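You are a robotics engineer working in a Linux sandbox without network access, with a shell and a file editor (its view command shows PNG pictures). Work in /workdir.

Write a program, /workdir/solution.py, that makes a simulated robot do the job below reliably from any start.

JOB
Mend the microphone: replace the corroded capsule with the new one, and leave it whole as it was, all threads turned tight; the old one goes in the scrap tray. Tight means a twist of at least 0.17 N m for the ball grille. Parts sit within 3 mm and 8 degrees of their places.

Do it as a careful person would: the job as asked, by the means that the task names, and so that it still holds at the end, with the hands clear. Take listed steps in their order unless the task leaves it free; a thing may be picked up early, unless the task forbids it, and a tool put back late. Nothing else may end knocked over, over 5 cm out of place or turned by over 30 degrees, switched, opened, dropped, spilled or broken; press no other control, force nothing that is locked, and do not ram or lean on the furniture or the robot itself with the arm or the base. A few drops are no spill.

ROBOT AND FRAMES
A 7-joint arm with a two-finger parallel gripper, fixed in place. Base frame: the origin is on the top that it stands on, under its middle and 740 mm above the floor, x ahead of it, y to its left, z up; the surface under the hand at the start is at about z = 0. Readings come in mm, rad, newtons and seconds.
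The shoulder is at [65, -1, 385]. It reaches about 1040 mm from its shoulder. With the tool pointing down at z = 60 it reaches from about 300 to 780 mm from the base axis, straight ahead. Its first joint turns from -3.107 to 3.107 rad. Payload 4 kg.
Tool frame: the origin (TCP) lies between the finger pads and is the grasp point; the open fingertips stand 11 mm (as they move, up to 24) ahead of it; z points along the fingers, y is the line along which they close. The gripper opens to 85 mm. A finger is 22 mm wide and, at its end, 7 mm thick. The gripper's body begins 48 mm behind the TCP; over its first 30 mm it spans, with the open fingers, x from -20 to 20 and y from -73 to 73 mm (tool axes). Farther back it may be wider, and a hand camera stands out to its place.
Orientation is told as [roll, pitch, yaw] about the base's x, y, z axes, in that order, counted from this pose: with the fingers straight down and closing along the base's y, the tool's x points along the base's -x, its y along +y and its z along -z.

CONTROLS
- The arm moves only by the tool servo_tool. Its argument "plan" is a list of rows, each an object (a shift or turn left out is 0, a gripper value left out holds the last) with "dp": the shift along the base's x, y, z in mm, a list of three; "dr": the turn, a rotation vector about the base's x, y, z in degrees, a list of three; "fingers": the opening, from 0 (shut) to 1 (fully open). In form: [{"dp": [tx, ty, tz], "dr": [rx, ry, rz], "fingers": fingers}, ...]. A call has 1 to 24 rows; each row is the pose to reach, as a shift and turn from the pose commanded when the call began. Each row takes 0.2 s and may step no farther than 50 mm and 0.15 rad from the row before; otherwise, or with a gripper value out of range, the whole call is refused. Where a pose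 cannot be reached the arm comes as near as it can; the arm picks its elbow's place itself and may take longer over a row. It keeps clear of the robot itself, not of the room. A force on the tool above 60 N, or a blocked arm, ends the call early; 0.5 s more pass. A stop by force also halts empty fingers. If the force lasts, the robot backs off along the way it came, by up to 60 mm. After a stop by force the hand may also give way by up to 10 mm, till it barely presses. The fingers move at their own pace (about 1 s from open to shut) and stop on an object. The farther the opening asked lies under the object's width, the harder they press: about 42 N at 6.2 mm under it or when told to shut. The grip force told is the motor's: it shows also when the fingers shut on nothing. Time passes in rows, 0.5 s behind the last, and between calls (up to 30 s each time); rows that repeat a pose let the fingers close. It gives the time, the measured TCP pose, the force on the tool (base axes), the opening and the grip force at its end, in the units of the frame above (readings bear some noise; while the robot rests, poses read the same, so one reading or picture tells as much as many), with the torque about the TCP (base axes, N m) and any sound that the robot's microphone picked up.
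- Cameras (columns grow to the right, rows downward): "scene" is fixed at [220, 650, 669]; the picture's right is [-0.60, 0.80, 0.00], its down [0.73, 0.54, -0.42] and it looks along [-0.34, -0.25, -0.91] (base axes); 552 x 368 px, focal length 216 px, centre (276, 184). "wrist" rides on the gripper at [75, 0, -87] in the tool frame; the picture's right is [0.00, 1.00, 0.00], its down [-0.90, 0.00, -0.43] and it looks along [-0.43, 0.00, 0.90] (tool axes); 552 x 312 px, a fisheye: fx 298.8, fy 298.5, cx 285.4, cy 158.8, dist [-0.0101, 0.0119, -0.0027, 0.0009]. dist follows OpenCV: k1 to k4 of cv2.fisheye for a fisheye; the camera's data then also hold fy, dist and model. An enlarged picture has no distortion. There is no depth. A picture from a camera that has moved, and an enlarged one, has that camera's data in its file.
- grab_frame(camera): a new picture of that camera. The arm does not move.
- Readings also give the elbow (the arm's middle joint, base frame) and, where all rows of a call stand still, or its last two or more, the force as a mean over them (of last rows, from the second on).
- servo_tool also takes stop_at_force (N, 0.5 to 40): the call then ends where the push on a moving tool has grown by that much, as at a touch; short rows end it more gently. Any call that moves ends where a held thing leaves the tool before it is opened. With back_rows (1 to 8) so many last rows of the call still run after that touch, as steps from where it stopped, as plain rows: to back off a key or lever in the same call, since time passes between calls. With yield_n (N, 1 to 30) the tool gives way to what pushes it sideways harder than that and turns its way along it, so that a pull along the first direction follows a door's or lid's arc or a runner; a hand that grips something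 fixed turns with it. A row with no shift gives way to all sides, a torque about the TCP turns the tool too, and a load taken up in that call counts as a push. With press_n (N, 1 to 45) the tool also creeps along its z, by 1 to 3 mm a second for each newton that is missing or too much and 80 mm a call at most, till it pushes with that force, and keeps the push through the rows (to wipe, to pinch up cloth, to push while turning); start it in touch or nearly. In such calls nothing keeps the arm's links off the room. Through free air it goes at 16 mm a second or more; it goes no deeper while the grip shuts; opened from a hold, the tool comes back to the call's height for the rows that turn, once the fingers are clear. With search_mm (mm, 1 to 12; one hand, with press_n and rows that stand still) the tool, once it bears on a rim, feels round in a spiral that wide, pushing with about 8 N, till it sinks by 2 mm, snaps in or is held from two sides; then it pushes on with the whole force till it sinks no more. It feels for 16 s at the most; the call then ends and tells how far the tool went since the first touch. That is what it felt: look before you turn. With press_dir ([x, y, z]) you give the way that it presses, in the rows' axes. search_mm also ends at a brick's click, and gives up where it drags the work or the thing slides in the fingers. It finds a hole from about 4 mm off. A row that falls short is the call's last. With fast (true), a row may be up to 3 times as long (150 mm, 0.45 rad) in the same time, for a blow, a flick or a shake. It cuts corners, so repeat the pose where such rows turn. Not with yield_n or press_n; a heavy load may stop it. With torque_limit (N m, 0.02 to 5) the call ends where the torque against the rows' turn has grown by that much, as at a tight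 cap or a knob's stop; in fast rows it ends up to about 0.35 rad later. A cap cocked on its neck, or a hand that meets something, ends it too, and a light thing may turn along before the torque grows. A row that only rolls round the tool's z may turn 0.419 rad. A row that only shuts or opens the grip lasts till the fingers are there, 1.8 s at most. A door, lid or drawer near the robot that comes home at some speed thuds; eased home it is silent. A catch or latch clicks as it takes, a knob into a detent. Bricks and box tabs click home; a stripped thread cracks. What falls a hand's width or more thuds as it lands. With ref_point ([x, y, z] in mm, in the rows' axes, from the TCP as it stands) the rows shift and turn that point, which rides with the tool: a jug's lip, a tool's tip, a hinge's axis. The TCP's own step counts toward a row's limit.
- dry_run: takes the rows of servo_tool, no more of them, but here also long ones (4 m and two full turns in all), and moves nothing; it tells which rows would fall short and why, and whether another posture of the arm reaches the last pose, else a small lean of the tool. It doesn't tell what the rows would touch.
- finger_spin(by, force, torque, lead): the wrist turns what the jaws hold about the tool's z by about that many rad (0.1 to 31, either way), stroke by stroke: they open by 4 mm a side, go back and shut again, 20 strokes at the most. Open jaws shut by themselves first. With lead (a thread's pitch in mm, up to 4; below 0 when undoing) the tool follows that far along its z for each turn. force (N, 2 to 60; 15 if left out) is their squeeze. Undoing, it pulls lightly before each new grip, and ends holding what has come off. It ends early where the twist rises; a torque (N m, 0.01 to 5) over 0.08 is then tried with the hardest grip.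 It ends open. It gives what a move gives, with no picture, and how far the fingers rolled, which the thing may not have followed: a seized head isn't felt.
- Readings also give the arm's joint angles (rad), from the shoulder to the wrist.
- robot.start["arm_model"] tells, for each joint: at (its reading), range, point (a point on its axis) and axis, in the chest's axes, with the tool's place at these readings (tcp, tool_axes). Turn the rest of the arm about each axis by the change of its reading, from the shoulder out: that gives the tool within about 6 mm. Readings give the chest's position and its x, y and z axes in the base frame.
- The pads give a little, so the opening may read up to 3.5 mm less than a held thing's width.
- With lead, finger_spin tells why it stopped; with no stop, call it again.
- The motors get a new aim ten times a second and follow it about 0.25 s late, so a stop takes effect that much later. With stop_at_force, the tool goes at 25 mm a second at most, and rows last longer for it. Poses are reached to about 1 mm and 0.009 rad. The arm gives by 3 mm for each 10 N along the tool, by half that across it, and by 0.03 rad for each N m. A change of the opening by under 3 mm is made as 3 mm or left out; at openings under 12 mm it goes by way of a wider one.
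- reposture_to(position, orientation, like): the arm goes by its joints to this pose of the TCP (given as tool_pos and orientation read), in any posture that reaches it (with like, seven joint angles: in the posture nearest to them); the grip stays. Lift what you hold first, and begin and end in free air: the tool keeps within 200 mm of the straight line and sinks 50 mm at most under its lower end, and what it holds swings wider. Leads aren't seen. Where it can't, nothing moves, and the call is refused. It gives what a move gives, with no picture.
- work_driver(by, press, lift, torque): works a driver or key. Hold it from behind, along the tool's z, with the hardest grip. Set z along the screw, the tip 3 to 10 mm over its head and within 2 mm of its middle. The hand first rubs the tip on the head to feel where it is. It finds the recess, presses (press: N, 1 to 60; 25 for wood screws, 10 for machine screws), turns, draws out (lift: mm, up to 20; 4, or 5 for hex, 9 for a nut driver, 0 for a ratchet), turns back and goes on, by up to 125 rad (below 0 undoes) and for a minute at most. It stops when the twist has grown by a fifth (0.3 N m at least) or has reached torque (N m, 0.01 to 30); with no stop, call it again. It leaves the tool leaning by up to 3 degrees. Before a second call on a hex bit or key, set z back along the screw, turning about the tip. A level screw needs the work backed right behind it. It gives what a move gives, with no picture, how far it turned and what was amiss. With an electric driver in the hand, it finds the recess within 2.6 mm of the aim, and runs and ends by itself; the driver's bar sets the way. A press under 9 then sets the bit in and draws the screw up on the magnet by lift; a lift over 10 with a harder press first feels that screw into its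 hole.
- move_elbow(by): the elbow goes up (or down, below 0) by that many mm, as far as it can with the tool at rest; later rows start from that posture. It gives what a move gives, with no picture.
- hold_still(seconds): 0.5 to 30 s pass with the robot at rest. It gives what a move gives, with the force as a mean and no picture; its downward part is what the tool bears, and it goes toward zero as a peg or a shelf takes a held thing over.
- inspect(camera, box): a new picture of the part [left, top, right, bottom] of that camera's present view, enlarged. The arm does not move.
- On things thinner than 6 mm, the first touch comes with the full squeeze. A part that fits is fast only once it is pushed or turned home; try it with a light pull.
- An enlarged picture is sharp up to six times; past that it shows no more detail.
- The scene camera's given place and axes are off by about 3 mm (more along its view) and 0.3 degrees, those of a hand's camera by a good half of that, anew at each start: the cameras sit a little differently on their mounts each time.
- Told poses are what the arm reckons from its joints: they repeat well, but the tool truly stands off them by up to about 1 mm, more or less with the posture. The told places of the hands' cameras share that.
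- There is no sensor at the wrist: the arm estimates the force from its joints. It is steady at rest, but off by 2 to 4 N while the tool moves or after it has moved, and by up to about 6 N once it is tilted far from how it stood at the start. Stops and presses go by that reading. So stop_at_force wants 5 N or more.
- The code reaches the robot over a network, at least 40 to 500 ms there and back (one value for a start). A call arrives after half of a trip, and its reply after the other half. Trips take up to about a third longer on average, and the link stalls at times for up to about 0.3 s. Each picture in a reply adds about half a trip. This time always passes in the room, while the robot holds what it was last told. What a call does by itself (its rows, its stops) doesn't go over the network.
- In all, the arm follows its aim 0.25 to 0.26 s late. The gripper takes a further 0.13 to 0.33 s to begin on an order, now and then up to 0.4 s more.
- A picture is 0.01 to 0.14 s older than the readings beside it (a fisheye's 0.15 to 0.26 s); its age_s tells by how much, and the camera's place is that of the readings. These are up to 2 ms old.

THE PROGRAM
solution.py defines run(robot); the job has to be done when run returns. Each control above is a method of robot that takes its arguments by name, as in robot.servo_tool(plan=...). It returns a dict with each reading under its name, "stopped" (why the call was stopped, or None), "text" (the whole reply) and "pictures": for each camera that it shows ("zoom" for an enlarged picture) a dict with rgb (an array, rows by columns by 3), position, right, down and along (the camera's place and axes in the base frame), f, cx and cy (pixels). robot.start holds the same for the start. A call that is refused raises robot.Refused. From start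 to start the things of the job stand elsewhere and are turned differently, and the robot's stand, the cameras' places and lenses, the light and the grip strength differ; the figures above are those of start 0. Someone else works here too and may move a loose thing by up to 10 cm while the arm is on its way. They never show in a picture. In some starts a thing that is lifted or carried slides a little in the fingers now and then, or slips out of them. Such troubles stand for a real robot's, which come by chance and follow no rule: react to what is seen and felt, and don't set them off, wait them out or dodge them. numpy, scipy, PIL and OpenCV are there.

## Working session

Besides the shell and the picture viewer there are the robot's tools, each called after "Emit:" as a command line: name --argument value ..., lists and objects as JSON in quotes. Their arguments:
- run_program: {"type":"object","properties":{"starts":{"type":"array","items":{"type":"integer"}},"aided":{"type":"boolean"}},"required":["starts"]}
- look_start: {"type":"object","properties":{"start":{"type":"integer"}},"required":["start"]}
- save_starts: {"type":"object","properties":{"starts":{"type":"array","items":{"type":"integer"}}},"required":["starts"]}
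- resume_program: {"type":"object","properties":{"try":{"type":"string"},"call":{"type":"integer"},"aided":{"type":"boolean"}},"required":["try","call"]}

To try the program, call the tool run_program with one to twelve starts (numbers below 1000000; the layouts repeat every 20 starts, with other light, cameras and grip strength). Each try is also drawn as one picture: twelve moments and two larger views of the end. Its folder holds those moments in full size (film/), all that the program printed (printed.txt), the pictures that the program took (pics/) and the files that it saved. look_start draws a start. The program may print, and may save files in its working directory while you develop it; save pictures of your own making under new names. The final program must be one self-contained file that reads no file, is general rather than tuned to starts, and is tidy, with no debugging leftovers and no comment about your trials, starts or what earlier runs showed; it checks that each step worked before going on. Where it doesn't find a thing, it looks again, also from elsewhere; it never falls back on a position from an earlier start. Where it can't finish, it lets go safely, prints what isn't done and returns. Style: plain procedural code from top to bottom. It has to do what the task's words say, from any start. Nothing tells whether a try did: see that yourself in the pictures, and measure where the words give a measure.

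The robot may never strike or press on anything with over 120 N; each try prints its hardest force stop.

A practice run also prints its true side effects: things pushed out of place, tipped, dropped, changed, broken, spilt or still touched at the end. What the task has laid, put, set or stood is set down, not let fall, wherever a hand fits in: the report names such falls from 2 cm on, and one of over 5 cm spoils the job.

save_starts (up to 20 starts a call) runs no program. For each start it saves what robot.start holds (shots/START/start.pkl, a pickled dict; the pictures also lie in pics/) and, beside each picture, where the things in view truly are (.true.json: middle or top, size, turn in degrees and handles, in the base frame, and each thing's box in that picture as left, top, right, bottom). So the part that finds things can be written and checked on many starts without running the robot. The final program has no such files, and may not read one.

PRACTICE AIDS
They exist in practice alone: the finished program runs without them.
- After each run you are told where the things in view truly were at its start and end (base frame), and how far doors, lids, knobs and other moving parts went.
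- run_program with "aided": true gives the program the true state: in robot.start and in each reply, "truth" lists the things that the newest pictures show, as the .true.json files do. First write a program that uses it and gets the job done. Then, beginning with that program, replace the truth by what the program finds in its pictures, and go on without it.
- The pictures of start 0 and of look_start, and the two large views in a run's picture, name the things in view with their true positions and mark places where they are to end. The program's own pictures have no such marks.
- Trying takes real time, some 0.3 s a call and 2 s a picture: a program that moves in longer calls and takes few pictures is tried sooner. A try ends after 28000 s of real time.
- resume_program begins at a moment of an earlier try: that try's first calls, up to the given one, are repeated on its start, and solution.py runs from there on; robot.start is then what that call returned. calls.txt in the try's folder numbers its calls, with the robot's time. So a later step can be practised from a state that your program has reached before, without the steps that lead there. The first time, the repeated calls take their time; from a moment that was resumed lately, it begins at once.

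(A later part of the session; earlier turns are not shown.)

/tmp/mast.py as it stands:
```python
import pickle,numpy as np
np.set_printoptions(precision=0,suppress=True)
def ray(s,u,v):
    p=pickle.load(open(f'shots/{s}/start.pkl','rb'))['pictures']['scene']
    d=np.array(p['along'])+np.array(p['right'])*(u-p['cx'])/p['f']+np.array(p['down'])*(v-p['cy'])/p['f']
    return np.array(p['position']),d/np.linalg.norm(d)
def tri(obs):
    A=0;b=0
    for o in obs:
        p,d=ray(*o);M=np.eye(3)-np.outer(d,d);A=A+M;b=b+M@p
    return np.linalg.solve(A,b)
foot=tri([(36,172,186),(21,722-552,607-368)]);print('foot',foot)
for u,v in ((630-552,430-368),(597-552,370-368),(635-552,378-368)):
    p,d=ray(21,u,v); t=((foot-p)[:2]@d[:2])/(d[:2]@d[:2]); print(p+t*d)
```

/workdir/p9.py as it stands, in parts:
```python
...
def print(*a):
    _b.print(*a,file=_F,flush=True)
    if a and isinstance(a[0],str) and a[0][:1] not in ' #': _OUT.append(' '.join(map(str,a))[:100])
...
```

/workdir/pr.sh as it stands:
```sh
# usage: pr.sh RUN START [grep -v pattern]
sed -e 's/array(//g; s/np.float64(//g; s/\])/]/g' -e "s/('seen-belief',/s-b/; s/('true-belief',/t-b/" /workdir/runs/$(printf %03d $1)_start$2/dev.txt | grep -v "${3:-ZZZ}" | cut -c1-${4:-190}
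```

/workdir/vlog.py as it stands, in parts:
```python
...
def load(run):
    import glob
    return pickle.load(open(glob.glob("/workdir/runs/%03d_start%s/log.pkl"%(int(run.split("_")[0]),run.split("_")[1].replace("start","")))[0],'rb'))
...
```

```bash
cd /workdir && sh pr.sh 51 1011 | head -30; echo; sh pr.sh 51 1017 | head -75
```

```text
   #1 t6 reposture_to the arm was blocked; the commanded pose is now the measured one |   [403.4, 16.4, 479.3] [-0.3, -1.1, -0.6] 85.3
   #2 t7 servo_tool stopped in row 2: the arm was blocked; the commanded pose is now the measured one |   [403.8, 19.1, 477.9] [0.2, 1.1, -1.0] 85.3
Setback: the arm did not get there: stopped in row 2: the arm was blocked; the commanded pose is now the measured one.
#2 t7 withdraw [] q [-0.7  0.1 -0.4  1.6 -0.4  1.5 -2.4]
   #3 t8 servo_tool stopped in row 2: the arm was blocked; the commanded pose is now the measured one |   [410.1, 13.5, 471.2] [-0.5, 0.0, -0.3] 85.3
#3 t8 take_stock [] q [-0.7  0.1 -0.4  1.6 -0.3  1.5 -2.4]
   #4 t10 reposture_to the arm was blocked (forearm on something outside); the commanded pose is now the measured |   [412.8, 15.2, 470.2] [-0.3, -0.2, -1.0] 85.3
   #5 t10 servo_tool stopped in row 2: the arm was blocked; the commanded pose is now the measured one |   [413.9, 17.5, 468.7] [0.0, 0.6, -1.8] 85.3
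Setback: the arm did not get there: stopped in row 2: the arm was blocked; the commanded pose is now the measured one.
#5 t10 withdraw [] q [-0.6  0.1 -0.4  1.6 -0.3  1.5 -2.4]
   #6 t11 servo_tool stopped in row 2: the arm was blocked (forearm on something outside); the commanded pose i |   [417.7, 13.9, 464.5] [1.0, 1.1, -0.6] 85.3
#6 t11 take_stock [] q [-0.6  0.1 -0.4  1.6 -0.3  1.4 -2.4]
   #7 t13 reposture_to the arm was blocked; the commanded pose is now the measured one |   [421.3, 15.4, 463.9] [-0.6, -0.4, -0.5] 85.3
   #8 t14 servo_tool stopped in row 2: the arm was blocked; the commanded pose is now the measured one |   [420.6, 17.1, 461.9] [0.8, 0.3, -1.5] 85.3
Setback: the arm did not get there: stopped in row 2: the arm was blocked; the commanded pose is now the measured one.
#8 t14 withdraw [] q [-0.6  0.1 -0.4  1.6 -0.3  1.4 -2.4]
#9 t16 take_stock [] q [-0.3  0.3 -0.4  1.8  0.1  1.1 -2.9]
   #10 t20 reposture_to  |   [422.9, 354.2, 366.0] [0.8, -0.8, 0.3] 85.3
   calib [365.7 297.7   0. ] [ 0.7  1.2 -0.7] [-0.2 -0.1  0.6] 9
   tray [460.2 176.6   0. ]
   cand new capsule [([486.0, -42.0, 12.0], -90, 90)]
#29 t47 take_off [] q [ 1.1  0.6  0.4  1.7 -0.3  0.8 -2.2]
   top#34 grille [364.6 297.2 143.8] tilt 0.5 sh 0.95 | true ([368.0, 297.0, 145.0], 0)
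   #41 t140 finger_spin  |  -13.107 [365.2, 298.7, 152.2] [-0.6, 0.7, -0.3] 64.3
   #42 t177 finger_spin it has come off its thread and is still held |  -6.283 [365.3, 298.3, 161.3] [-0.6, 0.8, -0.7] 51.7
HARNESS drops grille [  1.   1. 198.]
Setback: the grille is no longer in the fingers.
#45 t182 withdraw [] q [ 0.1  0.9 -1.1  1.9  0.9  1.1  2.8]
   #49 t191 reposture_to  |   [422.6, 354.4, 367.2] [-0.5, 1.0, -1.7] 16.0
#50 t192 take_stock [] q [ 0.8  0.3  0.   1.7 -0.   1.1  2.3]

   #1 t2 reposture_to  |   [152.8, 498.7, 366.9] [0.2, 1.2, 0.1] 85.1
   calib [149.8 469.    0. ] [-0.2 -0.2  1.3] [ 0.  -0.1 -0. ] 9
   tray [239.2 640.1   0. ]
   cand new capsule [([275.0, 464.0, 12.0], -120, 90), ([120.0, 469.0, 18.0], 0, 0), ([205.0, 774.0, 12.0], -90, 90)]
#20 t28 take_off [] q [ 0.8  0.9 -0.9  1.5  0.8  1.1  1.8]
   top#25 grille [149.9 469.3 145.4] tilt 0.4 sh 0.97 | true ([150.0, 470.0, 145.0], 0)
   #31 t125 finger_spin  |  -13.107 [150.1, 469.4, 150.2] [0.2, 1.1, -1.3] 74.9
   #32 t163 finger_spin it has come off its thread and is still held |  -6.283 [150.3, 469.4, 156.1] [0.0, 0.1, -1.9] 49.9
   held#34 grille w 49.9 s-b [-0. , -0.9, -0.6], 'turn 0.0') t-b [-1.2, -1.9, -0.9], 'tilt', 0, 0)
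#34 t165 set_down [] q [ 0.8  1.  -1.1  1.7  1.   1.2  2.9]
   spot [ 70. 599.   0.] 89 0 10.1
HARNESS drops grille [-24.  40. 208.]
   #38 t170 servo_tool  | thud, thud  [126.1, 509.5, 208.0] [0.6, 2.1, 0.2] 63.7
   #39 t172 servo_tool  | thud  [126.1, 509.5, 207.9] [0.6, 2.2, 0.4] 0.0
Setback: the grille is no longer in the fingers.
#39 t172 withdraw [] q [ 1.   0.9 -0.9  1.5  0.7  1.1  2. ]
#42 t176 take_stock [] q [ 0.9  0.7 -1.   1.3  0.6  1.4  2.1]
   seated#45 filter [150.2 469.3 143. ] tilt 0.0 sh 1.00 | true ([150.0, 470.0, 143.0], 0)
   top#45 grille None | true ([661.0, 744.0, -714.0], 90)
   top#46 filter [150.2 470.  144.9] tilt 0.4 sh 1.00 | true ([150.0, 470.0, 143.0], 0)
#46 t182 survey [] q [ 1.2  0.6 -0.3  1.6  0.2  1.  -0.2]
   tray [240.1 640.1   0. ]
   cand grille [([275.0, 609.0, 30.0], -135, 77), ([295.0, 684.0, 30.0], -90, 77), ([260.0, 584.0, 31.0], 0, 0)]
#55 t198 take_off [] q [ 0.8  0.7 -1.   1.5  0.6  1.3  1.9]
   top#60 filter [150.  470.1 144.4] tilt 0.3 sh 1.00 | true ([150.0, 470.0, 143.0], 0)
   held#68 filter w 32.0 s-b [ 0.8, -1. ,  1.2], 'turn 0.0') t-b [ 1.4, -1.6,  1.2], 'tilt', 0, 1)
#68 t246 set_down [] q [ 1.3  0.7 -0.1  1.7  0.1  0.8 -0.1]
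   spot [ 25. 509.   0.] 94 0 7.2
   held#75 filter w 32.0 s-b [ 0.8, -1.1,  1.1], 'turn 0.0') t-b [ 0.8, -1.6,  1.1], 'tilt', 0, 1)
#79 t258 take_off [] q [ 1.6  0.9 -0.1  1.6  0.2  0.6 -0.1]
   top#83 old capsule [150.2 470.4 132. ] tilt 0.7 sh 0.99 | true ([150.0, 470.0, 131.0], 0)
   #94 t277 servo_tool  | pop  [150.7, 471.9, 163.2] [0.8, 0.5, -0.2] 23.7
   held#98 old capsule w 23.7 s-b [-0.4, -1.1,  1.3], 'turn -5.9') t-b [-0.3, -1.1,  2. ], 'tilt', 0, 6)
#98 t281 put_in_tray [] q [ 1.3  0.7 -0.1  1.7  0.1  0.8 -0.1]
Setback: the hand cannot get into the scrap tray.
#98 t281 withdraw [] q [ 1.3  0.7 -0.1  1.7  0.1  0.8 -0.1]
#99 t282 set_down [] q [ 1.3  0.6 -0.1  1.7  0.1  0.8 -0.1]
   spot [ 85. 614.   0.] 58 -6 9.2
   #101 t285 servo_tool stopped in row 6: the held thing left the tool; the commanded pose is now the measured one | thud  [83.3, 613.4, 203.9] [1.4, 1.7, 0.6] 0.0
Setback: the old capsule is no longer in the fingers.
#101 t285 withdraw [] q [ 1.6  0.8  0.   1.3  0.   1.  -0.6]
#104 t288 take_stock [] q [ 1.5  0.8 -0.   0.9  0.   1.4 -0.5]
   seated#107 socket [150.2 469.5 124. ] tilt 0.0 sh 1.00 | true None
   top#107 old capsule None | true ([70.0, 591.0, 12.0], 90)
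#107 t292 survey [] q [ 1.3  0.6 -0.1  1.6  0.1  1.  -0. ]
   tray [240.1 640.1   0. ]
   cand old capsule [([65.0, 575.0, 18.0], 0, 0), ([70.0, 600.0, 12.0], -150, 90), ([155.0, 435.0, 18.0], 0, 0)]
#116 t308 pick_up ['old capsule'] q [ 0.9  0.6 -0.8  1.5  0.4  1.2  2. ]
   grip old capsule any (119, 0, 41.8, 2.5, 1.1)) bearing 89
   rest#121 old capsule [ 70.6 590.2  11.9] tilt 90.0 sh 0.99 | true ([70.0, 591.0, 12.0], 90)
   grip old capsule any (59, 0, 41.80000000000001, 2.5, 1.1)) bearing 89
   rest#126 old capsule [ 70.6 590.5  11.9] tilt 90.0 sh 0.99 | true ([70.0, 591.0, 12.0], 90)
   held#133 old capsule w 23.2 s-b [ 1.3, -1. ,  0.1], 'turn -0.0') t-b [ 1. , -1.4,  0.3], 'tilt', 90, 90)
#134 t342 put_in_tray [] q [ 1.5  1.1 -0.   1.3  0.   0.8 -0.5]
Setback: the hand cannot get into the scrap tray.
#134 t342 withdraw [] q [ 1.5  1.1 -0.   1.3  0.   0.8 -0.5]
#135 t344 set_down [] q [ 1.5  1.  -0.   1.3  0.   0.8 -0.5]
   spot [ 85. 615.   0.] 13 0 9.3
   held#141 old capsule w 23.2 s-b [ 1.2, -1. ,  0.1], 'turn -0.0') t-b [ 0.9, -1.9,  0.2], 'tilt', 90, 90)
#147 t359 take_stock [] q [ 1.6  0.8  0.2  0.9 -0.1  1.4 -1.2]
#149 t363 survey [] q [ 1.3  0.6 -0.1  1.6  0.   1.  -0. ]
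   tray [240.1 640.1   0. ]
#158 t379 pick_up ['old capsule'] q [ 0.9  0.6 -0.7  1.5  0.4  1.2  2. ]
   grip old capsule any (-167, 0, 41.8, 2.5, 1.9)) bearing 88
   rest#163 old capsule [ 84.7 615.1  11.9] tilt 90.0 sh 0.97 | true ([85.0, 616.0, 12.0], 90)
   held#167 old capsule w 23.7 s-b [ 0.1, -1.1,  0. ], 'turn 0.0') t-b [-0.7, -0.5,  0.1], 'tilt', 90, 90)
#168 t393 put_in_tray [] q [ 1.3  1.2 -0.5  1.2  0.6  0.9  1.5]
Setback: the hand cannot get into the scrap tray.
#168 t393 withdraw [] q [ 1.3  1.2 -0.5  1.2  0.6  0.9  1.5]
#169 t395 set_down [] q [ 1.3  1.1 -0.5  1.2  0.5  1.   1.5]
   spot [ 85. 615.   0.] 193 0 9.5
   #174 t400 servo_tool stopped in row 4: the held thing left the tool; the commanded pose is now the measured one |   [81.0, 614.7, 47.4] [0.4, 0.6, 0.3] 0.0
Setback: the old capsule is no longer in the fingers.
#174 t400 withdraw [] q [ 1.3  1.2 -0.5  1.2  0.6  0.9  1.5]
#177 t406 take_stock [] q [ 1.3  0.9 -0.6  0.9  0.4  1.5  1.6]
```

```bash
cd /workdir && sh pr.sh 51 1014 'room#' 170 | awk '/HARNESS drops grille/{f=1} f' | head -150
```

```text
HARNESS drops grille [ 99. -80.  54.]
Setback: the grille is no longer in the fingers.
#382 t798 withdraw [] q [ 0.4  0.9 -0.2  1.6  0.3  0.6  0.3]
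#386 t807 take_stock [] q [ 0.3  0.6 -0.3  1.4  0.2  1.2  0.4]
   seated#389 filter [403.  331.3 143. ] tilt 0.0 sh 1.00 | true ([403.0, 332.0, 143.0], 0)
   top#389 grille None | true ([503.0, 251.0, 27.0], 0)
   top#390 filter [403.3 331.6 144.3] tilt 0.4 sh 1.00 | true ([403.0, 332.0, 143.0], 0)
#390 t811 survey [] q [ 0.6  0.6 -0.3  1.6  0.2  1.  -0.1]
   tray [555.3 427.4   0. ]
   cand grille [([503.0, 252.0, 27.0], 0, 0), ([408.0, 367.0, 26.0], 0, 77), ([608.0, 437.0, 26.0], -90, 77)]
#399 t830 pick_up ['grille'] q [ 0.3  0.6 -0.8  1.5  0.5  1.3  2. ]
   grip grille straight (60, 0, 70.0, 2.5, 1.1)) bearing 30
   rest#404 grille [502.1 250.   27. ] tilt 0.0 sh 0.89 | true ([503.0, 251.0, 27.0], 0)
   held#409 grille w 50.0 s-b [ 1.1, -0.5,  0.7], 'turn 0.0') t-b [2. , 0. , 0.8], 'tilt', 1, 0)
#410 t883 bring_over [] q [ 0.4  1.  -0.2  1.6  0.3  0.6  0.3]
HARNESS drops grille [ 74. -62. 208.]
   #413 t888 servo_tool  | thud  [477.2, 270.3, 208.4] [0.8, -0.3, 1.2] 63.6
Setback: the grille is no longer in the fingers.
#414 t890 withdraw [] q [ 0.4  0.7 -0.3  1.6  0.2  0.9  0.2]
#417 t895 take_stock [] q [ 0.4  0.5 -0.3  1.4  0.2  1.2  0.3]
   seated#420 filter [402.9 331.2 143. ] tilt 0.0 sh 1.00 | true ([403.0, 332.0, 143.0], 0)
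   top#420 grille None | true ([274.0, 129.0, 26.0], 90)
   top#421 filter [403.3 331.5 144.4] tilt 0.5 sh 1.00 | true ([403.0, 332.0, 143.0], 0)
#421 t898 survey [] q [ 0.6  0.6 -0.2  1.6  0.2  1.  -0.1]
   tray [554.9 426.9   0. ]
   cand grille [([278.0, 127.0, 26.0], 0, 77), ([408.0, 367.0, 26.0], 45, 77), ([508.0, -18.0, 26.0], 90, 110)]
#430 t918 pick_up ['grille'] q [ 0.3  0.6 -0.9  1.5  0.5  1.3  1.9]
   grip grille turn (0, 38, 70.0, 2.5, 4.9)) bearing 30
   rest#437 grille [272.1 129.3  26.1] tilt 77.0 sh 0.85 | true ([274.0, 129.0, 26.0], 90)
   grip grille turn (-13, 39, 69.99999999999999, 2.5, 5.8)) bearing 31
   rest#443 grille [272.5 128.7  27. ] tilt 0.0 sh 0.57 | true ([274.0, 129.0, 26.0], 90)
   grip grille straight None bearing 31
   grip grille any (31, 40, 70.00005620580272, 2.5, 4.2)) bearing 31
   rest#449 grille [272.7 129.4  26.1] tilt 77.0 sh 0.70 | true ([274.0, 129.0, 26.0], 90)
   grip grille turn (27, 38, 69.99999999999997, 2.5, 4.4)) bearing 31
   rest#453 grille [272.6 129.1  26.1] tilt 77.0 sh 0.71 | true ([274.0, 129.0, 26.0], 90)
Setback: the fingers missed the grille.
#458 t996 withdraw [] q [ 0.4  1.1 -0.1  1.8  0.1  0.9 -0.1]
#460 t1001 take_stock [] q [ 0.4  0.3 -0.2  1.8  0.1  1.1 -0.2]
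   seated#463 filter [403.  331.2 143. ] tilt 0.0 sh 1.00 | true ([403.0, 332.0, 143.0], 0)
   top#463 grille None | true ([273.0, 132.0, 25.0], 90)
   top#464 filter [403.2 331.5 143.9] tilt 0.4 sh 1.00 | true ([403.0, 332.0, 143.0], 0)
#464 t1005 survey [] q [ 0.6  0.6 -0.3  1.6  0.2  1.  -0.1]
   tray [555.1 426.8   0. ]
   cand grille [([278.0, 132.0, 26.0], 0, 77), ([613.0, 482.0, 26.0], -90, 77), ([403.0, 377.0, 27.0], 0, 0)]
#473 t1025 pick_up ['grille'] q [ 0.3  0.6 -0.8  1.5  0.5  1.3  2. ]
   grip grille turn (0, 38, 70.0, 2.5, 4.9)) bearing 31
   rest#480 grille [274.6 131.8  26.1] tilt 77.0 sh 0.71 | true ([273.0, 132.0, 25.0], 90)
   grip grille turn (-9, 39, 69.99999999999997, 2.5, 5.3)) bearing 32
   rest#486 grille [275.1 131.6  26.1] tilt 77.0 sh 0.63 | true ([273.0, 132.0, 25.0], 90)
   held#493 grille w 50.4 s-b [ 0.3, -0.1,  2.3], 'turn 0.0') t-b [ 0.7, -0.5,  2. ], 'tilt', 77, 89)
#494 t1090 set_down [] q [ 0.2  1.  -0.1  1.9 -0.2  0.9 -0.2]
   spot [518. 267.   0.] 120 -38 9.8
   held#500 grille w 50.4 s-b [-0. ,  0.1,  2.5], 'turn 0.0') t-b [ 0.1, -0.1,  2.1], 'tilt', 0, 161)
#504 t1107 pick_up ['grille'] q [-0.3  1.3 -0.9  1.4  0.3  0.9  1.7]
   grip grille straight (60, 0, 70.0, 2.5, 1.1)) bearing 30
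   rest#510 grille [520.  263.8  27. ] tilt 0.0 sh 0.68 | true ([521.0, 264.0, 27.0], 164)
   held#517 grille w 50.4 s-b [-0.5, -0.2,  4.6], 'turn -13.4') t-b [1.8, 0.3, 0.6], 'tilt', 0, 164)
#518 t1131 bring_over [] q [ 0.4  1.  -0.2  1.5  0.3  0.6  0.3]
   held#522 grille w 50.4 s-b [-0.4, -0. ,  0.7], 'turn -0.0') t-b [ 2.5, -0.6, -4.5], 'tilt', 0, 174)
Setback: the grille has turned in the fingers.
#522 t1137 withdraw [] q [ 0.7  0.5 -0.1  1.9  0.2  0.4 -0.1]
#523 t1140 set_down [] q [ 0.6  0.5 -0.2  1.9  0.1  0.5 -0.1]
   spot [518. 267.   0.] -15 -13 7.6
   held#529 grille w 50.4 s-b [-0.1, -0.2,  0.2], 'turn -0.0') t-b [ 2. , -1.5, -3.7], 'tilt', 0, 175)
#535 t1159 take_stock [] q [ 0.6  0.6  0.2  1.3 -0.1  1.3 -0.7]
   top#538 filter [403.3 331.6 144.1] tilt 0.4 sh 1.00 | true ([403.0, 332.0, 143.0], 0)
#538 t1164 survey [] q [ 0.7  0.6 -0.1  1.6  0.1  1.  -0.1]
   tray [555. 427.   0.]
#547 t1182 pick_up ['grille'] q [ 0.4  0.5 -0.7  1.5  0.4  1.2  2.1]
   grip grille straight (60, 0, 70.0, 2.5, 1.1)) bearing 30
   rest#552 grille [517.1 268.4  27. ] tilt 180.0 sh 0.92 | true ([518.0, 269.0, 27.0], 180)
   grip grille turn (90, -45, 70.00004518075657, 2.5, 5.0)) bearing 30
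   rest#558 grille [517.3 268.2  27. ] tilt 180.0 sh 0.84 | true ([518.0, 269.0, 27.0], 180)
   held#564 grille w 51.7 s-b [ 0.4, -0.7,  2.4], 'turn -0.0') t-b [ 1.4, -0.5,  1.7], 'tilt', 180, 180)
#565 t1215 set_down [] q [-0.4  1.4 -0.9  1.7  0.3  0.3  1.4]
   spot [518. 267.   0.] 90 -45 7.6
   held#571 grille w 51.7 s-b [ 0.4, -0.7, -0.5], 'turn -0.0') t-b [ 1.1,  0.2, -1.3], 'tilt', 180, 180)
#575 t1228 pick_up ['grille'] q [-0.4  1.3 -0.9  1.8  0.2  0.3  1.4]
   grip grille turn (60, -45, 70.01412506679411, 2.5, 6.3)) bearing 30
   rest#581 grille [517.5 265.7  27. ] tilt 180.0 sh 0.84 | true ([517.0, 266.0, 27.0], 180)
   held#588 grille w 51.7 s-b [-0. , -0.7,  1.7], 'turn -0.0') t-b [ 0.9, -1.1,  1.1], 'tilt', 180, 180)
#589 t1250 set_down [] q [-0.3  1.3 -0.7  2.1  0.1 -0.5  1.2]
   spot [548. 237.   0.] -64 -45 8.3
   held#596 grille w 51.7 s-b [ 0.3, -0.7,  1.6], 'turn -0.0') t-b [ 0.2, -0.7, -0.2], 'tilt', 180, 180)
#600 t1269 pick_up ['grille'] q [ 1.4  1.6  1.4  1.3 -0.8  1.2 -1.4]
   grip grille turn (86, -45, 70.04751533682499, 2.5, 5.4)) bearing 26
   rest#607 grille [547.3 238.   27. ] tilt 180.0 sh 0.81 | true ([548.0, 238.0, 27.0], 180)
   held#614 grille w 51.7 s-b [-0.2, -0.8,  2.4], 'turn -0.0') t-b [0.8, 0.6, 1. ], 'tilt', 180, 180)
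#615 t1296 set_down [] q [ 0.1  1.1  0.1  1.7 -1.4  0.9  2.7]
   spot [548. 267.   0.] 89 -45 8.4
   held#621 grille w 51.7 s-b [-0.2, -0.8,  2.4], 'turn -0.0') t-b [0.5, 0.4, 1.3], 'tilt', 180, 179)
#625 t1309 pick_up ['grille'] q [ 0.1  1.1  0.1  1.7 -1.4  0.9  2.6]
   grip grille turn (59, -45, 70.03075177346237, 2.5, 5.8)) bearing 29
   rest#631 grille [548.  267.1  27. ] tilt 180.0 sh 0.75 | true ([548.0, 268.0, 27.0], 180)
   held#638 grille w 51.7 s-b [ 0.1, -0.6,  2.4], 'turn -0.0') t-b [ 1.4, -0.6,  1.5], 'tilt', 180, 180)
#639 t1331 set_down [] q [ 0.5  1.1  0.4  2.  -2.2  1.   2.8]
   spot [578. 252.   0.] -49 -45 8.9
   held#645 grille w 51.7 s-b [ 0.5, -0.6,  2.1], 'turn -0.0') t-b [ 0.8, -2.6,  0.6], 'tilt', 180, 180)
#649 t1349 pick_up ['grille'] q [ 1.1  1.2  0.4  1.4 -2.6 -0.8  1. ]
   grip grille turn (71, -45, 70.02682082818748, 2.5, 5.3)) bearing 26
   rest#656 grille [578.9 251.6  27. ] tilt 180.0 sh 0.80 | true ([579.0, 252.0, 27.0], 180)
   held#663 grille w 51.7 s-b [ 0.3, -0.8,  2.6], 'turn -0.0') t-b [ 1.8, -0.3,  2. ], 'tilt', 180, 180)
#664 t1375 set_down [] q [-0.1  1.1 -0.3  1.8 -1.7  0.5  2.9]
   spot [533. 252.   0.] -2 -45 9.3
   held#670 grille w 51.7 s-b [ 0.3, -0.8, -0.4], 'turn -0.0') t-b [ 2.1, -2.3, -1.5], 'tilt', 180, 179)
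#674 t1392 pick_up ['grille'] q [ 1.5  1.4  1.   2.1 -2.7  0.5  1.3]
   grip grille turn (58, -45, 70.01830032774662, 2.5, 6.7)) bearing 28
   rest#680 grille [531.9 252.4  27. ] tilt 180.0 sh 0.73 | true ([532.0, 253.0, 27.0], 180)
   held#686 grille w 51.7 s-b [-1.1, -0.7,  2. ], 'turn 0.0') t-b [ 0.6, -0.7,  1.1], 'tilt', 180, 180)
#687 t1414 set_down [] q [ 0.9  1.5  1.1  2.1 -2.3  1.6  2.4]
   spot [533. 237.   0.] 87 -45 9.0
   held#693 grille w 51.7 s-b [-1.1, -0.7,  1.9], 'turn 0.0') t-b [ 0.2, -0.6,  1.2], 'tilt', 180, 180)
Setback: the grille could not be stood upright.
#697 t1428 withdraw [] q [ 0.7  1.4  1.1  1.8 -1.9  1.7  2.7]
   #700 t1438 reposture_to  |   [424.0, 352.7, 366.6] [0.1, 1.8, 0.3] 68.0
#701 t1439 take_stock [] q [ 0.8  0.5  0.   1.5 -0.   1.2  1.8]
   top#704 filter [403.4 331.5 144. ] tilt 0.4 sh 1.00 | true ([403.0, 332.0, 143.0], 0)
#704 t1445 survey [] q [ 1.   0.6  0.4  1.6 -0.2  1.   0.2]
   tray [554.6 427.8   0. ]
#713 t1464 pick_up ['grille'] q [ 1.4  0.6  1.   1.5 -0.5  1.3 -1.9]
   grip grille turn (57, -45, 70.00916113976501, 2.5, 7.2)) bearing 27
   rest#720 grille [532.2 236.9  27. ] tilt 180.0 sh 0.71 | true ([532.0, 237.0, 27.0], 180)
   held#726 grille w 51.7 s-b [-0.1, -0.5,  2.3], 'turn -0.0') t-b [ 1.4, -0.4,  1.5], 'tilt', 180, 180)
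#727 t1491 set_down [] q [ 0.5  1.1  0.5  2.1 -2.2  1.2  2.8]
   spot [533. 282.   0.] 61 -45 9.1
   held#733 grille w 51.7 s-b [-0.2, -0.5,  2.3], 'turn -0.0') t-b [ 1.2, -0.8,  1.3], 'tilt', 180, 180)
#737 t1504 pick_up ['grille'] q [ 0.6  1.1  0.5  2.1 -2.2  1.1  2.7]
   grip grille turn (61, -45, 70.03754370074546, 2.5, 7.5)) bearing 31
   rest#743 grille [532.2 282.4  27. ] tilt 180.0 sh 0.74 | true ([532.0, 283.0, 27.0], 180)
   held#750 grille w 51.7 s-b [-0. , -0.5,  2.2], 'turn -0.0') t-b [ 1.3, -0.7,  1. ], 'tilt', 180, 180)
#751 t1524 set_down [] q [ 0.6  1.1  0.5  2.1 -2.2  1.1  2.8]
   spot [533. 267.   0.] -61 -45 9.4
   held#759 grille w 51.7 s-b [ 0.2, -0.5,  2.1], 'turn -0.0') t-b [ 0.5, -1.5,  0.6], 'tilt', 180, 179)
#763 t1545 pick_up ['grille'] q [ 0.9  1.2  0.   1.3 -2.4 -1.2  0.7]
   grip grille turn (59, -45, 70.03946210565917, 2.5, 8.1)) bearing 29
   rest#770 grille [533.8 266.5  27. ] tilt 180.0 sh 0.85 | true ([534.0, 267.0, 27.0], 180)
   held#777 grille w 51.7 s-b [-0. , -0.7,  2. ], 'turn -0.0') t-b [ 1.1, -0.7,  1.2], 'tilt', 180, 180)
#778 t1572 set_down [] q [-0.3  1.3 -0.8  2.1  0.  -0.4  1.2]
   spot [518. 252.   0.] 59 -45 9.7
   held#784 grille w 51.7 s-b [-0. , -0.7,  1.9], 'turn -0.0') t-b [ 1.2, -1. ,  1.3], 'tilt', 180, 180)
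#788 t1585 pick_up ['grille'] q [-0.4  1.2 -0.8  2.1  0.  -0.5  1.2]
   grip grille turn (59, -45, 70.02153611813884, 2.5, 8.9)) bearing 29
   rest#794 grille [518.1 252.   27. ] tilt 180.0 sh 0.87 | true ([518.0, 253.0, 27.0], 180)
   held#801 grille w 51.7 s-b [ 0.3, -0.2,  2. ], 'turn -0.0') t-b [ 1.3, -0.1,  1.2], 'tilt', 180, 179)
#802 t1606 set_down [] q [-0.4  1.3 -0.7  2.1  0.1 -0.5  1.2]
   spot [548. 192.   0.] -69 -45 9.8
   held#809 grille w 51.7 s-b [ 0.5, -0.2,  1.9], 'turn -0.0') t-b [ 0.6, -1. ,  0.3], 'tilt', 180, 179)
#813 t1625 pick_up ['grille'] q [ 1.4  1.6  1.4  1.4 -0.8  1.2 -1.4]
   grip grille turn (96, 45, 70.00785969347868, 2.5, 4.8)) bearing 21
```

```bash
cd /workdir && ls runs/051_start1011/film runs/049_start1011/film; python3 -c "
from PIL import Image
import json
fs=[f'shots/{s}/pics/000_scene.png' for s in (1011,1071,1031,1051,11)]+['runs/049_start1011/film/01_6s.png']
W=Image.new('RGB',(552*3,368*2))
for i,f in enumerate(fs):
    m=Image.open(f).convert('RGB').resize((552,368)).point(lambda v:255*(v/255)**0.7); W.paste(m,(552*(i%3),368*(i//3)))
    if 'shots' in f: print(json.load(open(f[:-3]+'json')))
W.save('/tmp/v.png')"
```

```text
runs/049_start1011/film:
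00_0s.png
01_6s.png
02_6s.png
03_12s.png
04_17s.png
05_24s.png
06_24s.png
07_29s.png
08_36s.png
09_45s.png
10_45s.png
11_46s.png

runs/051_start1011/film:
00_0s.png
01_20s.png
02_47s.png
03_67s.png
04_204s.png
05_242s.png
06_300s.png
07_352s.png
08_440s.png
09_515s.png
10_642s.png
11_773s.png
{'position': [220.0, 500.0, 669.0], 'right': [-0.8823, -0.4706, 0.0], 'down': [-0.2929, 0.5492, -0.7827], 'along': [0.3684, -0.6906, -0.6224], 'f': 259.9, 'cx': 276.0, 'cy': 184.0, 'age_s': 0.079}
{'position': [50.0, 650.0, 669.0], 'right': [-0.9026, -0.4304, 0.0], 'down': [-0.2223, 0.4661, -0.8563], 'along': [0.3686, -0.773, -0.5164], 'f': 257.0, 'cx': 276.0, 'cy': 184.0, 'age_s': 0.049}
{'position': [50.0, 650.0, 829.0], 'right': [-0.8407, -0.5414, 0.0], 'down': [-0.3092, 0.4801, -0.8209], 'along': [0.4445, -0.6902, -0.5711], 'f': 254.1, 'cx': 276.0, 'cy': 184.0, 'age_s': 0.083}
{'position': [50.0, 650.0, 669.0], 'right': [-0.5766, -0.817, 0.0], 'down': [-0.44, 0.3105, -0.8426], 'along': [0.6884, -0.4859, -0.5385], 'f': 281.2, 'cx': 276.0, 'cy': 184.0, 'age_s': 0.086}
{'position': [220.0, 650.0, 829.0], 'right': [-0.4742, -0.8804, 0.0], 'down': [-0.8196, 0.4415, -0.3651], 'along': [0.3214, -0.1731, -0.931], 'f': 264.5, 'cx': 276.0, 'cy': 184.0, 'age_s': 0.116}
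```

View /tmp/v.png

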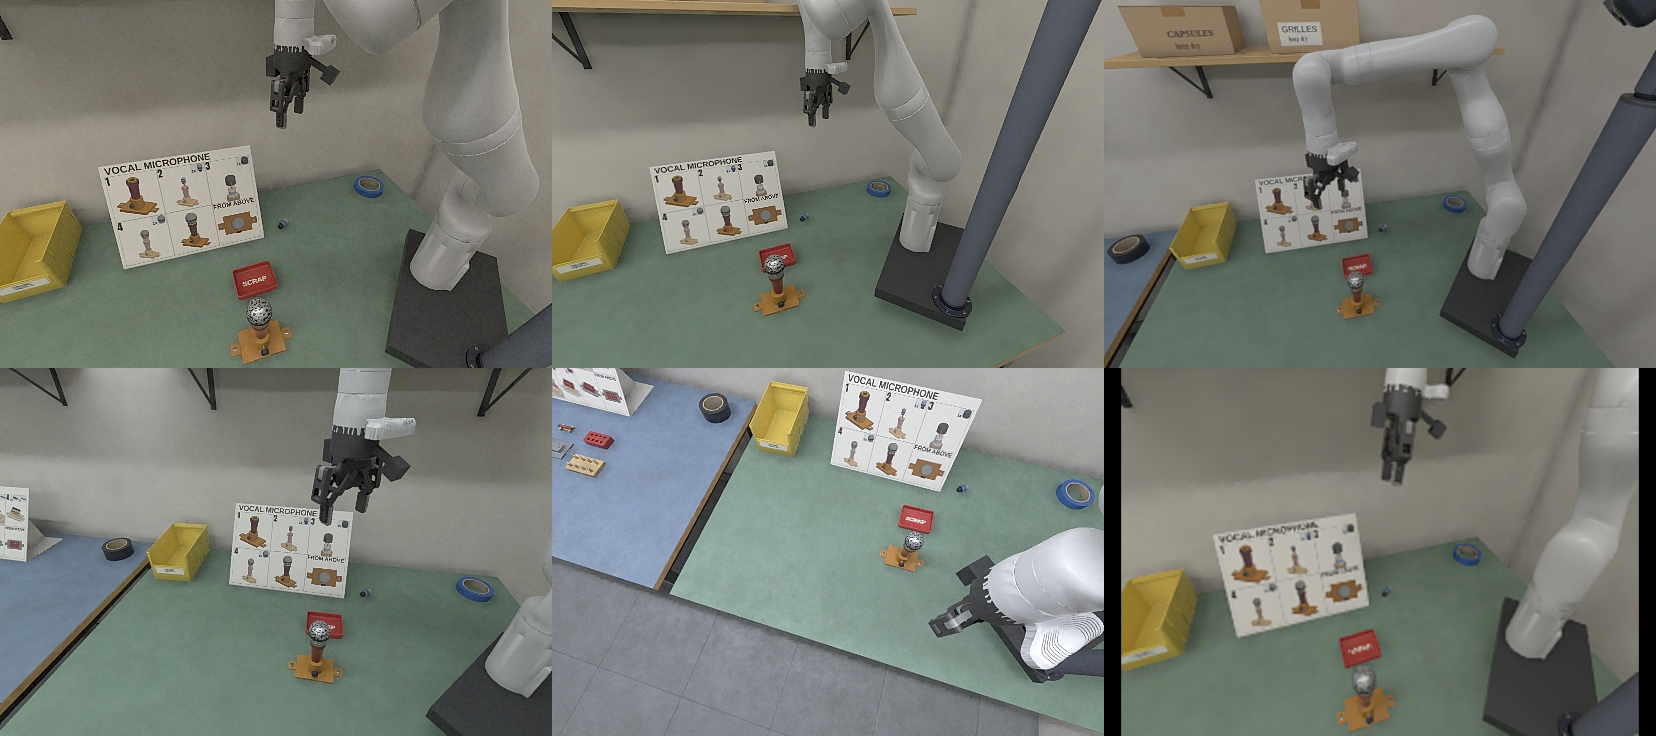

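```bash
cd /workdir && cat >> /tmp/mast.py <<'EOF'
print('shelf end',tri([(1031,1503-1104,52),(1071,917-552,12)]))
print('brace foot L',tri([(1031,1211-1104,97),(1071,590-552,68),(1051,215,408-368)]))
print('brace foot R',tri([(1031,1435-1104,85),(1071,848-552,60),(1051,480,415-368)]))
print('mic',tri([(1031,1356-1104,283),(1071,774-552,264),(1051,319,630-368)]))
EOF
python3 /tmp/mast.py; python3 -c "
import pickle
for n in (1011,1071):
  s=pickle.load(open(f'shots/{n}/start.pkl','rb'));print(s['elbow'],s['tool_pos'],s['joint angles'],s['arm_model']['point'])"; python3 -c "
from PIL import Image
m=Image.open('/workdir/shots/1031/pics/000_scene.png').convert('RGB').resize((1656,1104),Image.BICUBIC).point(lambda v:255*(v/255)**0.7); m.crop((0,0,1656,600)).save('/tmp/v.png')"
```

```text
foot [-58. 173.  87.]
[-55. 173. 726.]
[-57. 173. 826.]
[ -4. 177. 813.]
shelf end [ 209. -312.  713.]
brace foot L [1047.  203.  568.]
brace foot R [ 462. -405.  562.]
mic [326. 345. 224.]
[258.0, 228.1, 678.1] [456.8, -10.4, 422.6] [-2.32, -0.785, -1.335, 1.541, -0.78, 1.758, -2.239] [[60.0, 0.0, -128.3], [56.1, 3.7, 0.0], [152.8, 117.0, 148.7], [258.2, 228.2, 293.0], [390.2, 70.4, 327.5], [455.3, -10.8, 347.3], [456.2, -10.5, 179.8]]
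[239.1, 203.9, 707.1] [416.0, -55.2, 422.9] [-2.33, -0.684, -1.333, 1.642, -0.667, 1.663, -2.152] [[60.0, 0.0, -128.3], [56.1, 3.7, 0.0], [143.0, 104.6, 163.0], [238.9, 203.6, 322.1], [357.4, 32.8, 337.6], [415.6, -55.2, 347.5], [415.9, -55.1, 180.1]]
```

View /tmp/v.png

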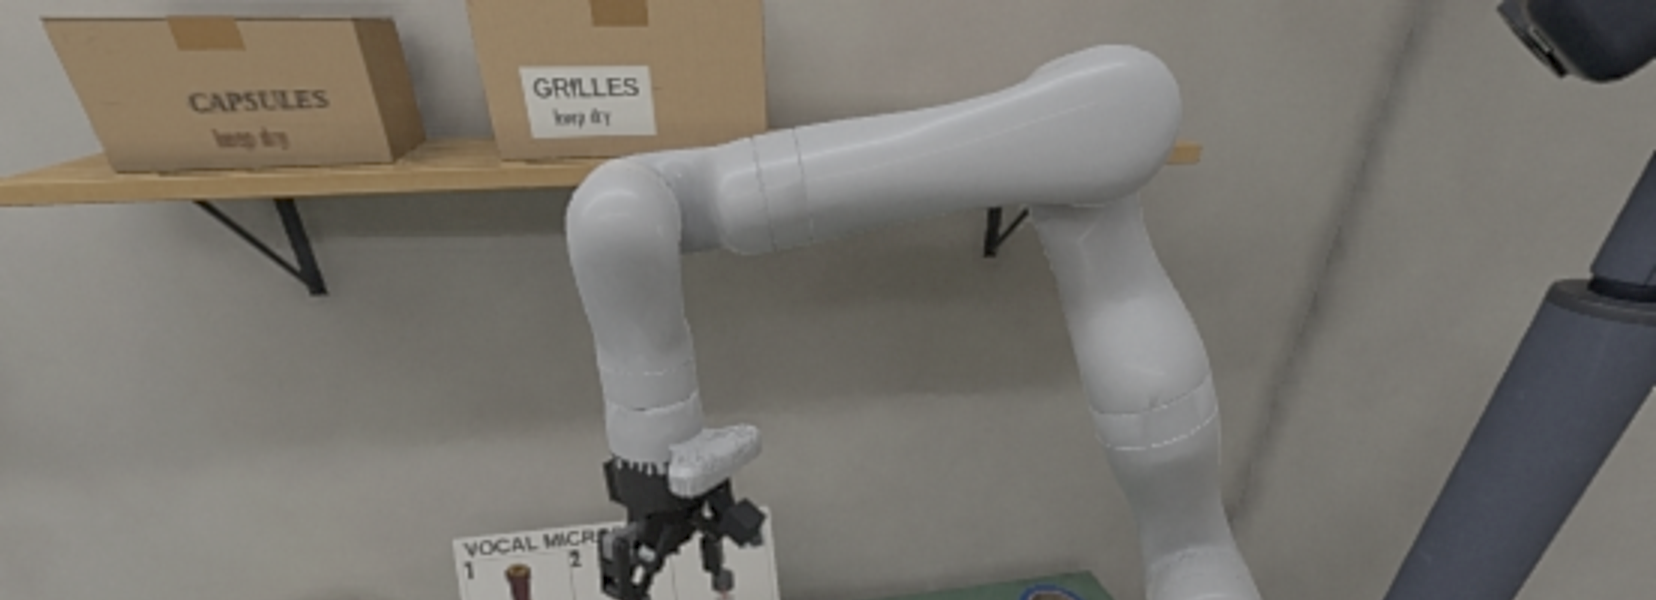

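```bash
cd /workdir && python3 vlog.py 51_1014 437 443 449 453 480 486 493 500 510 517 522 552
```

```text
(no output)
```

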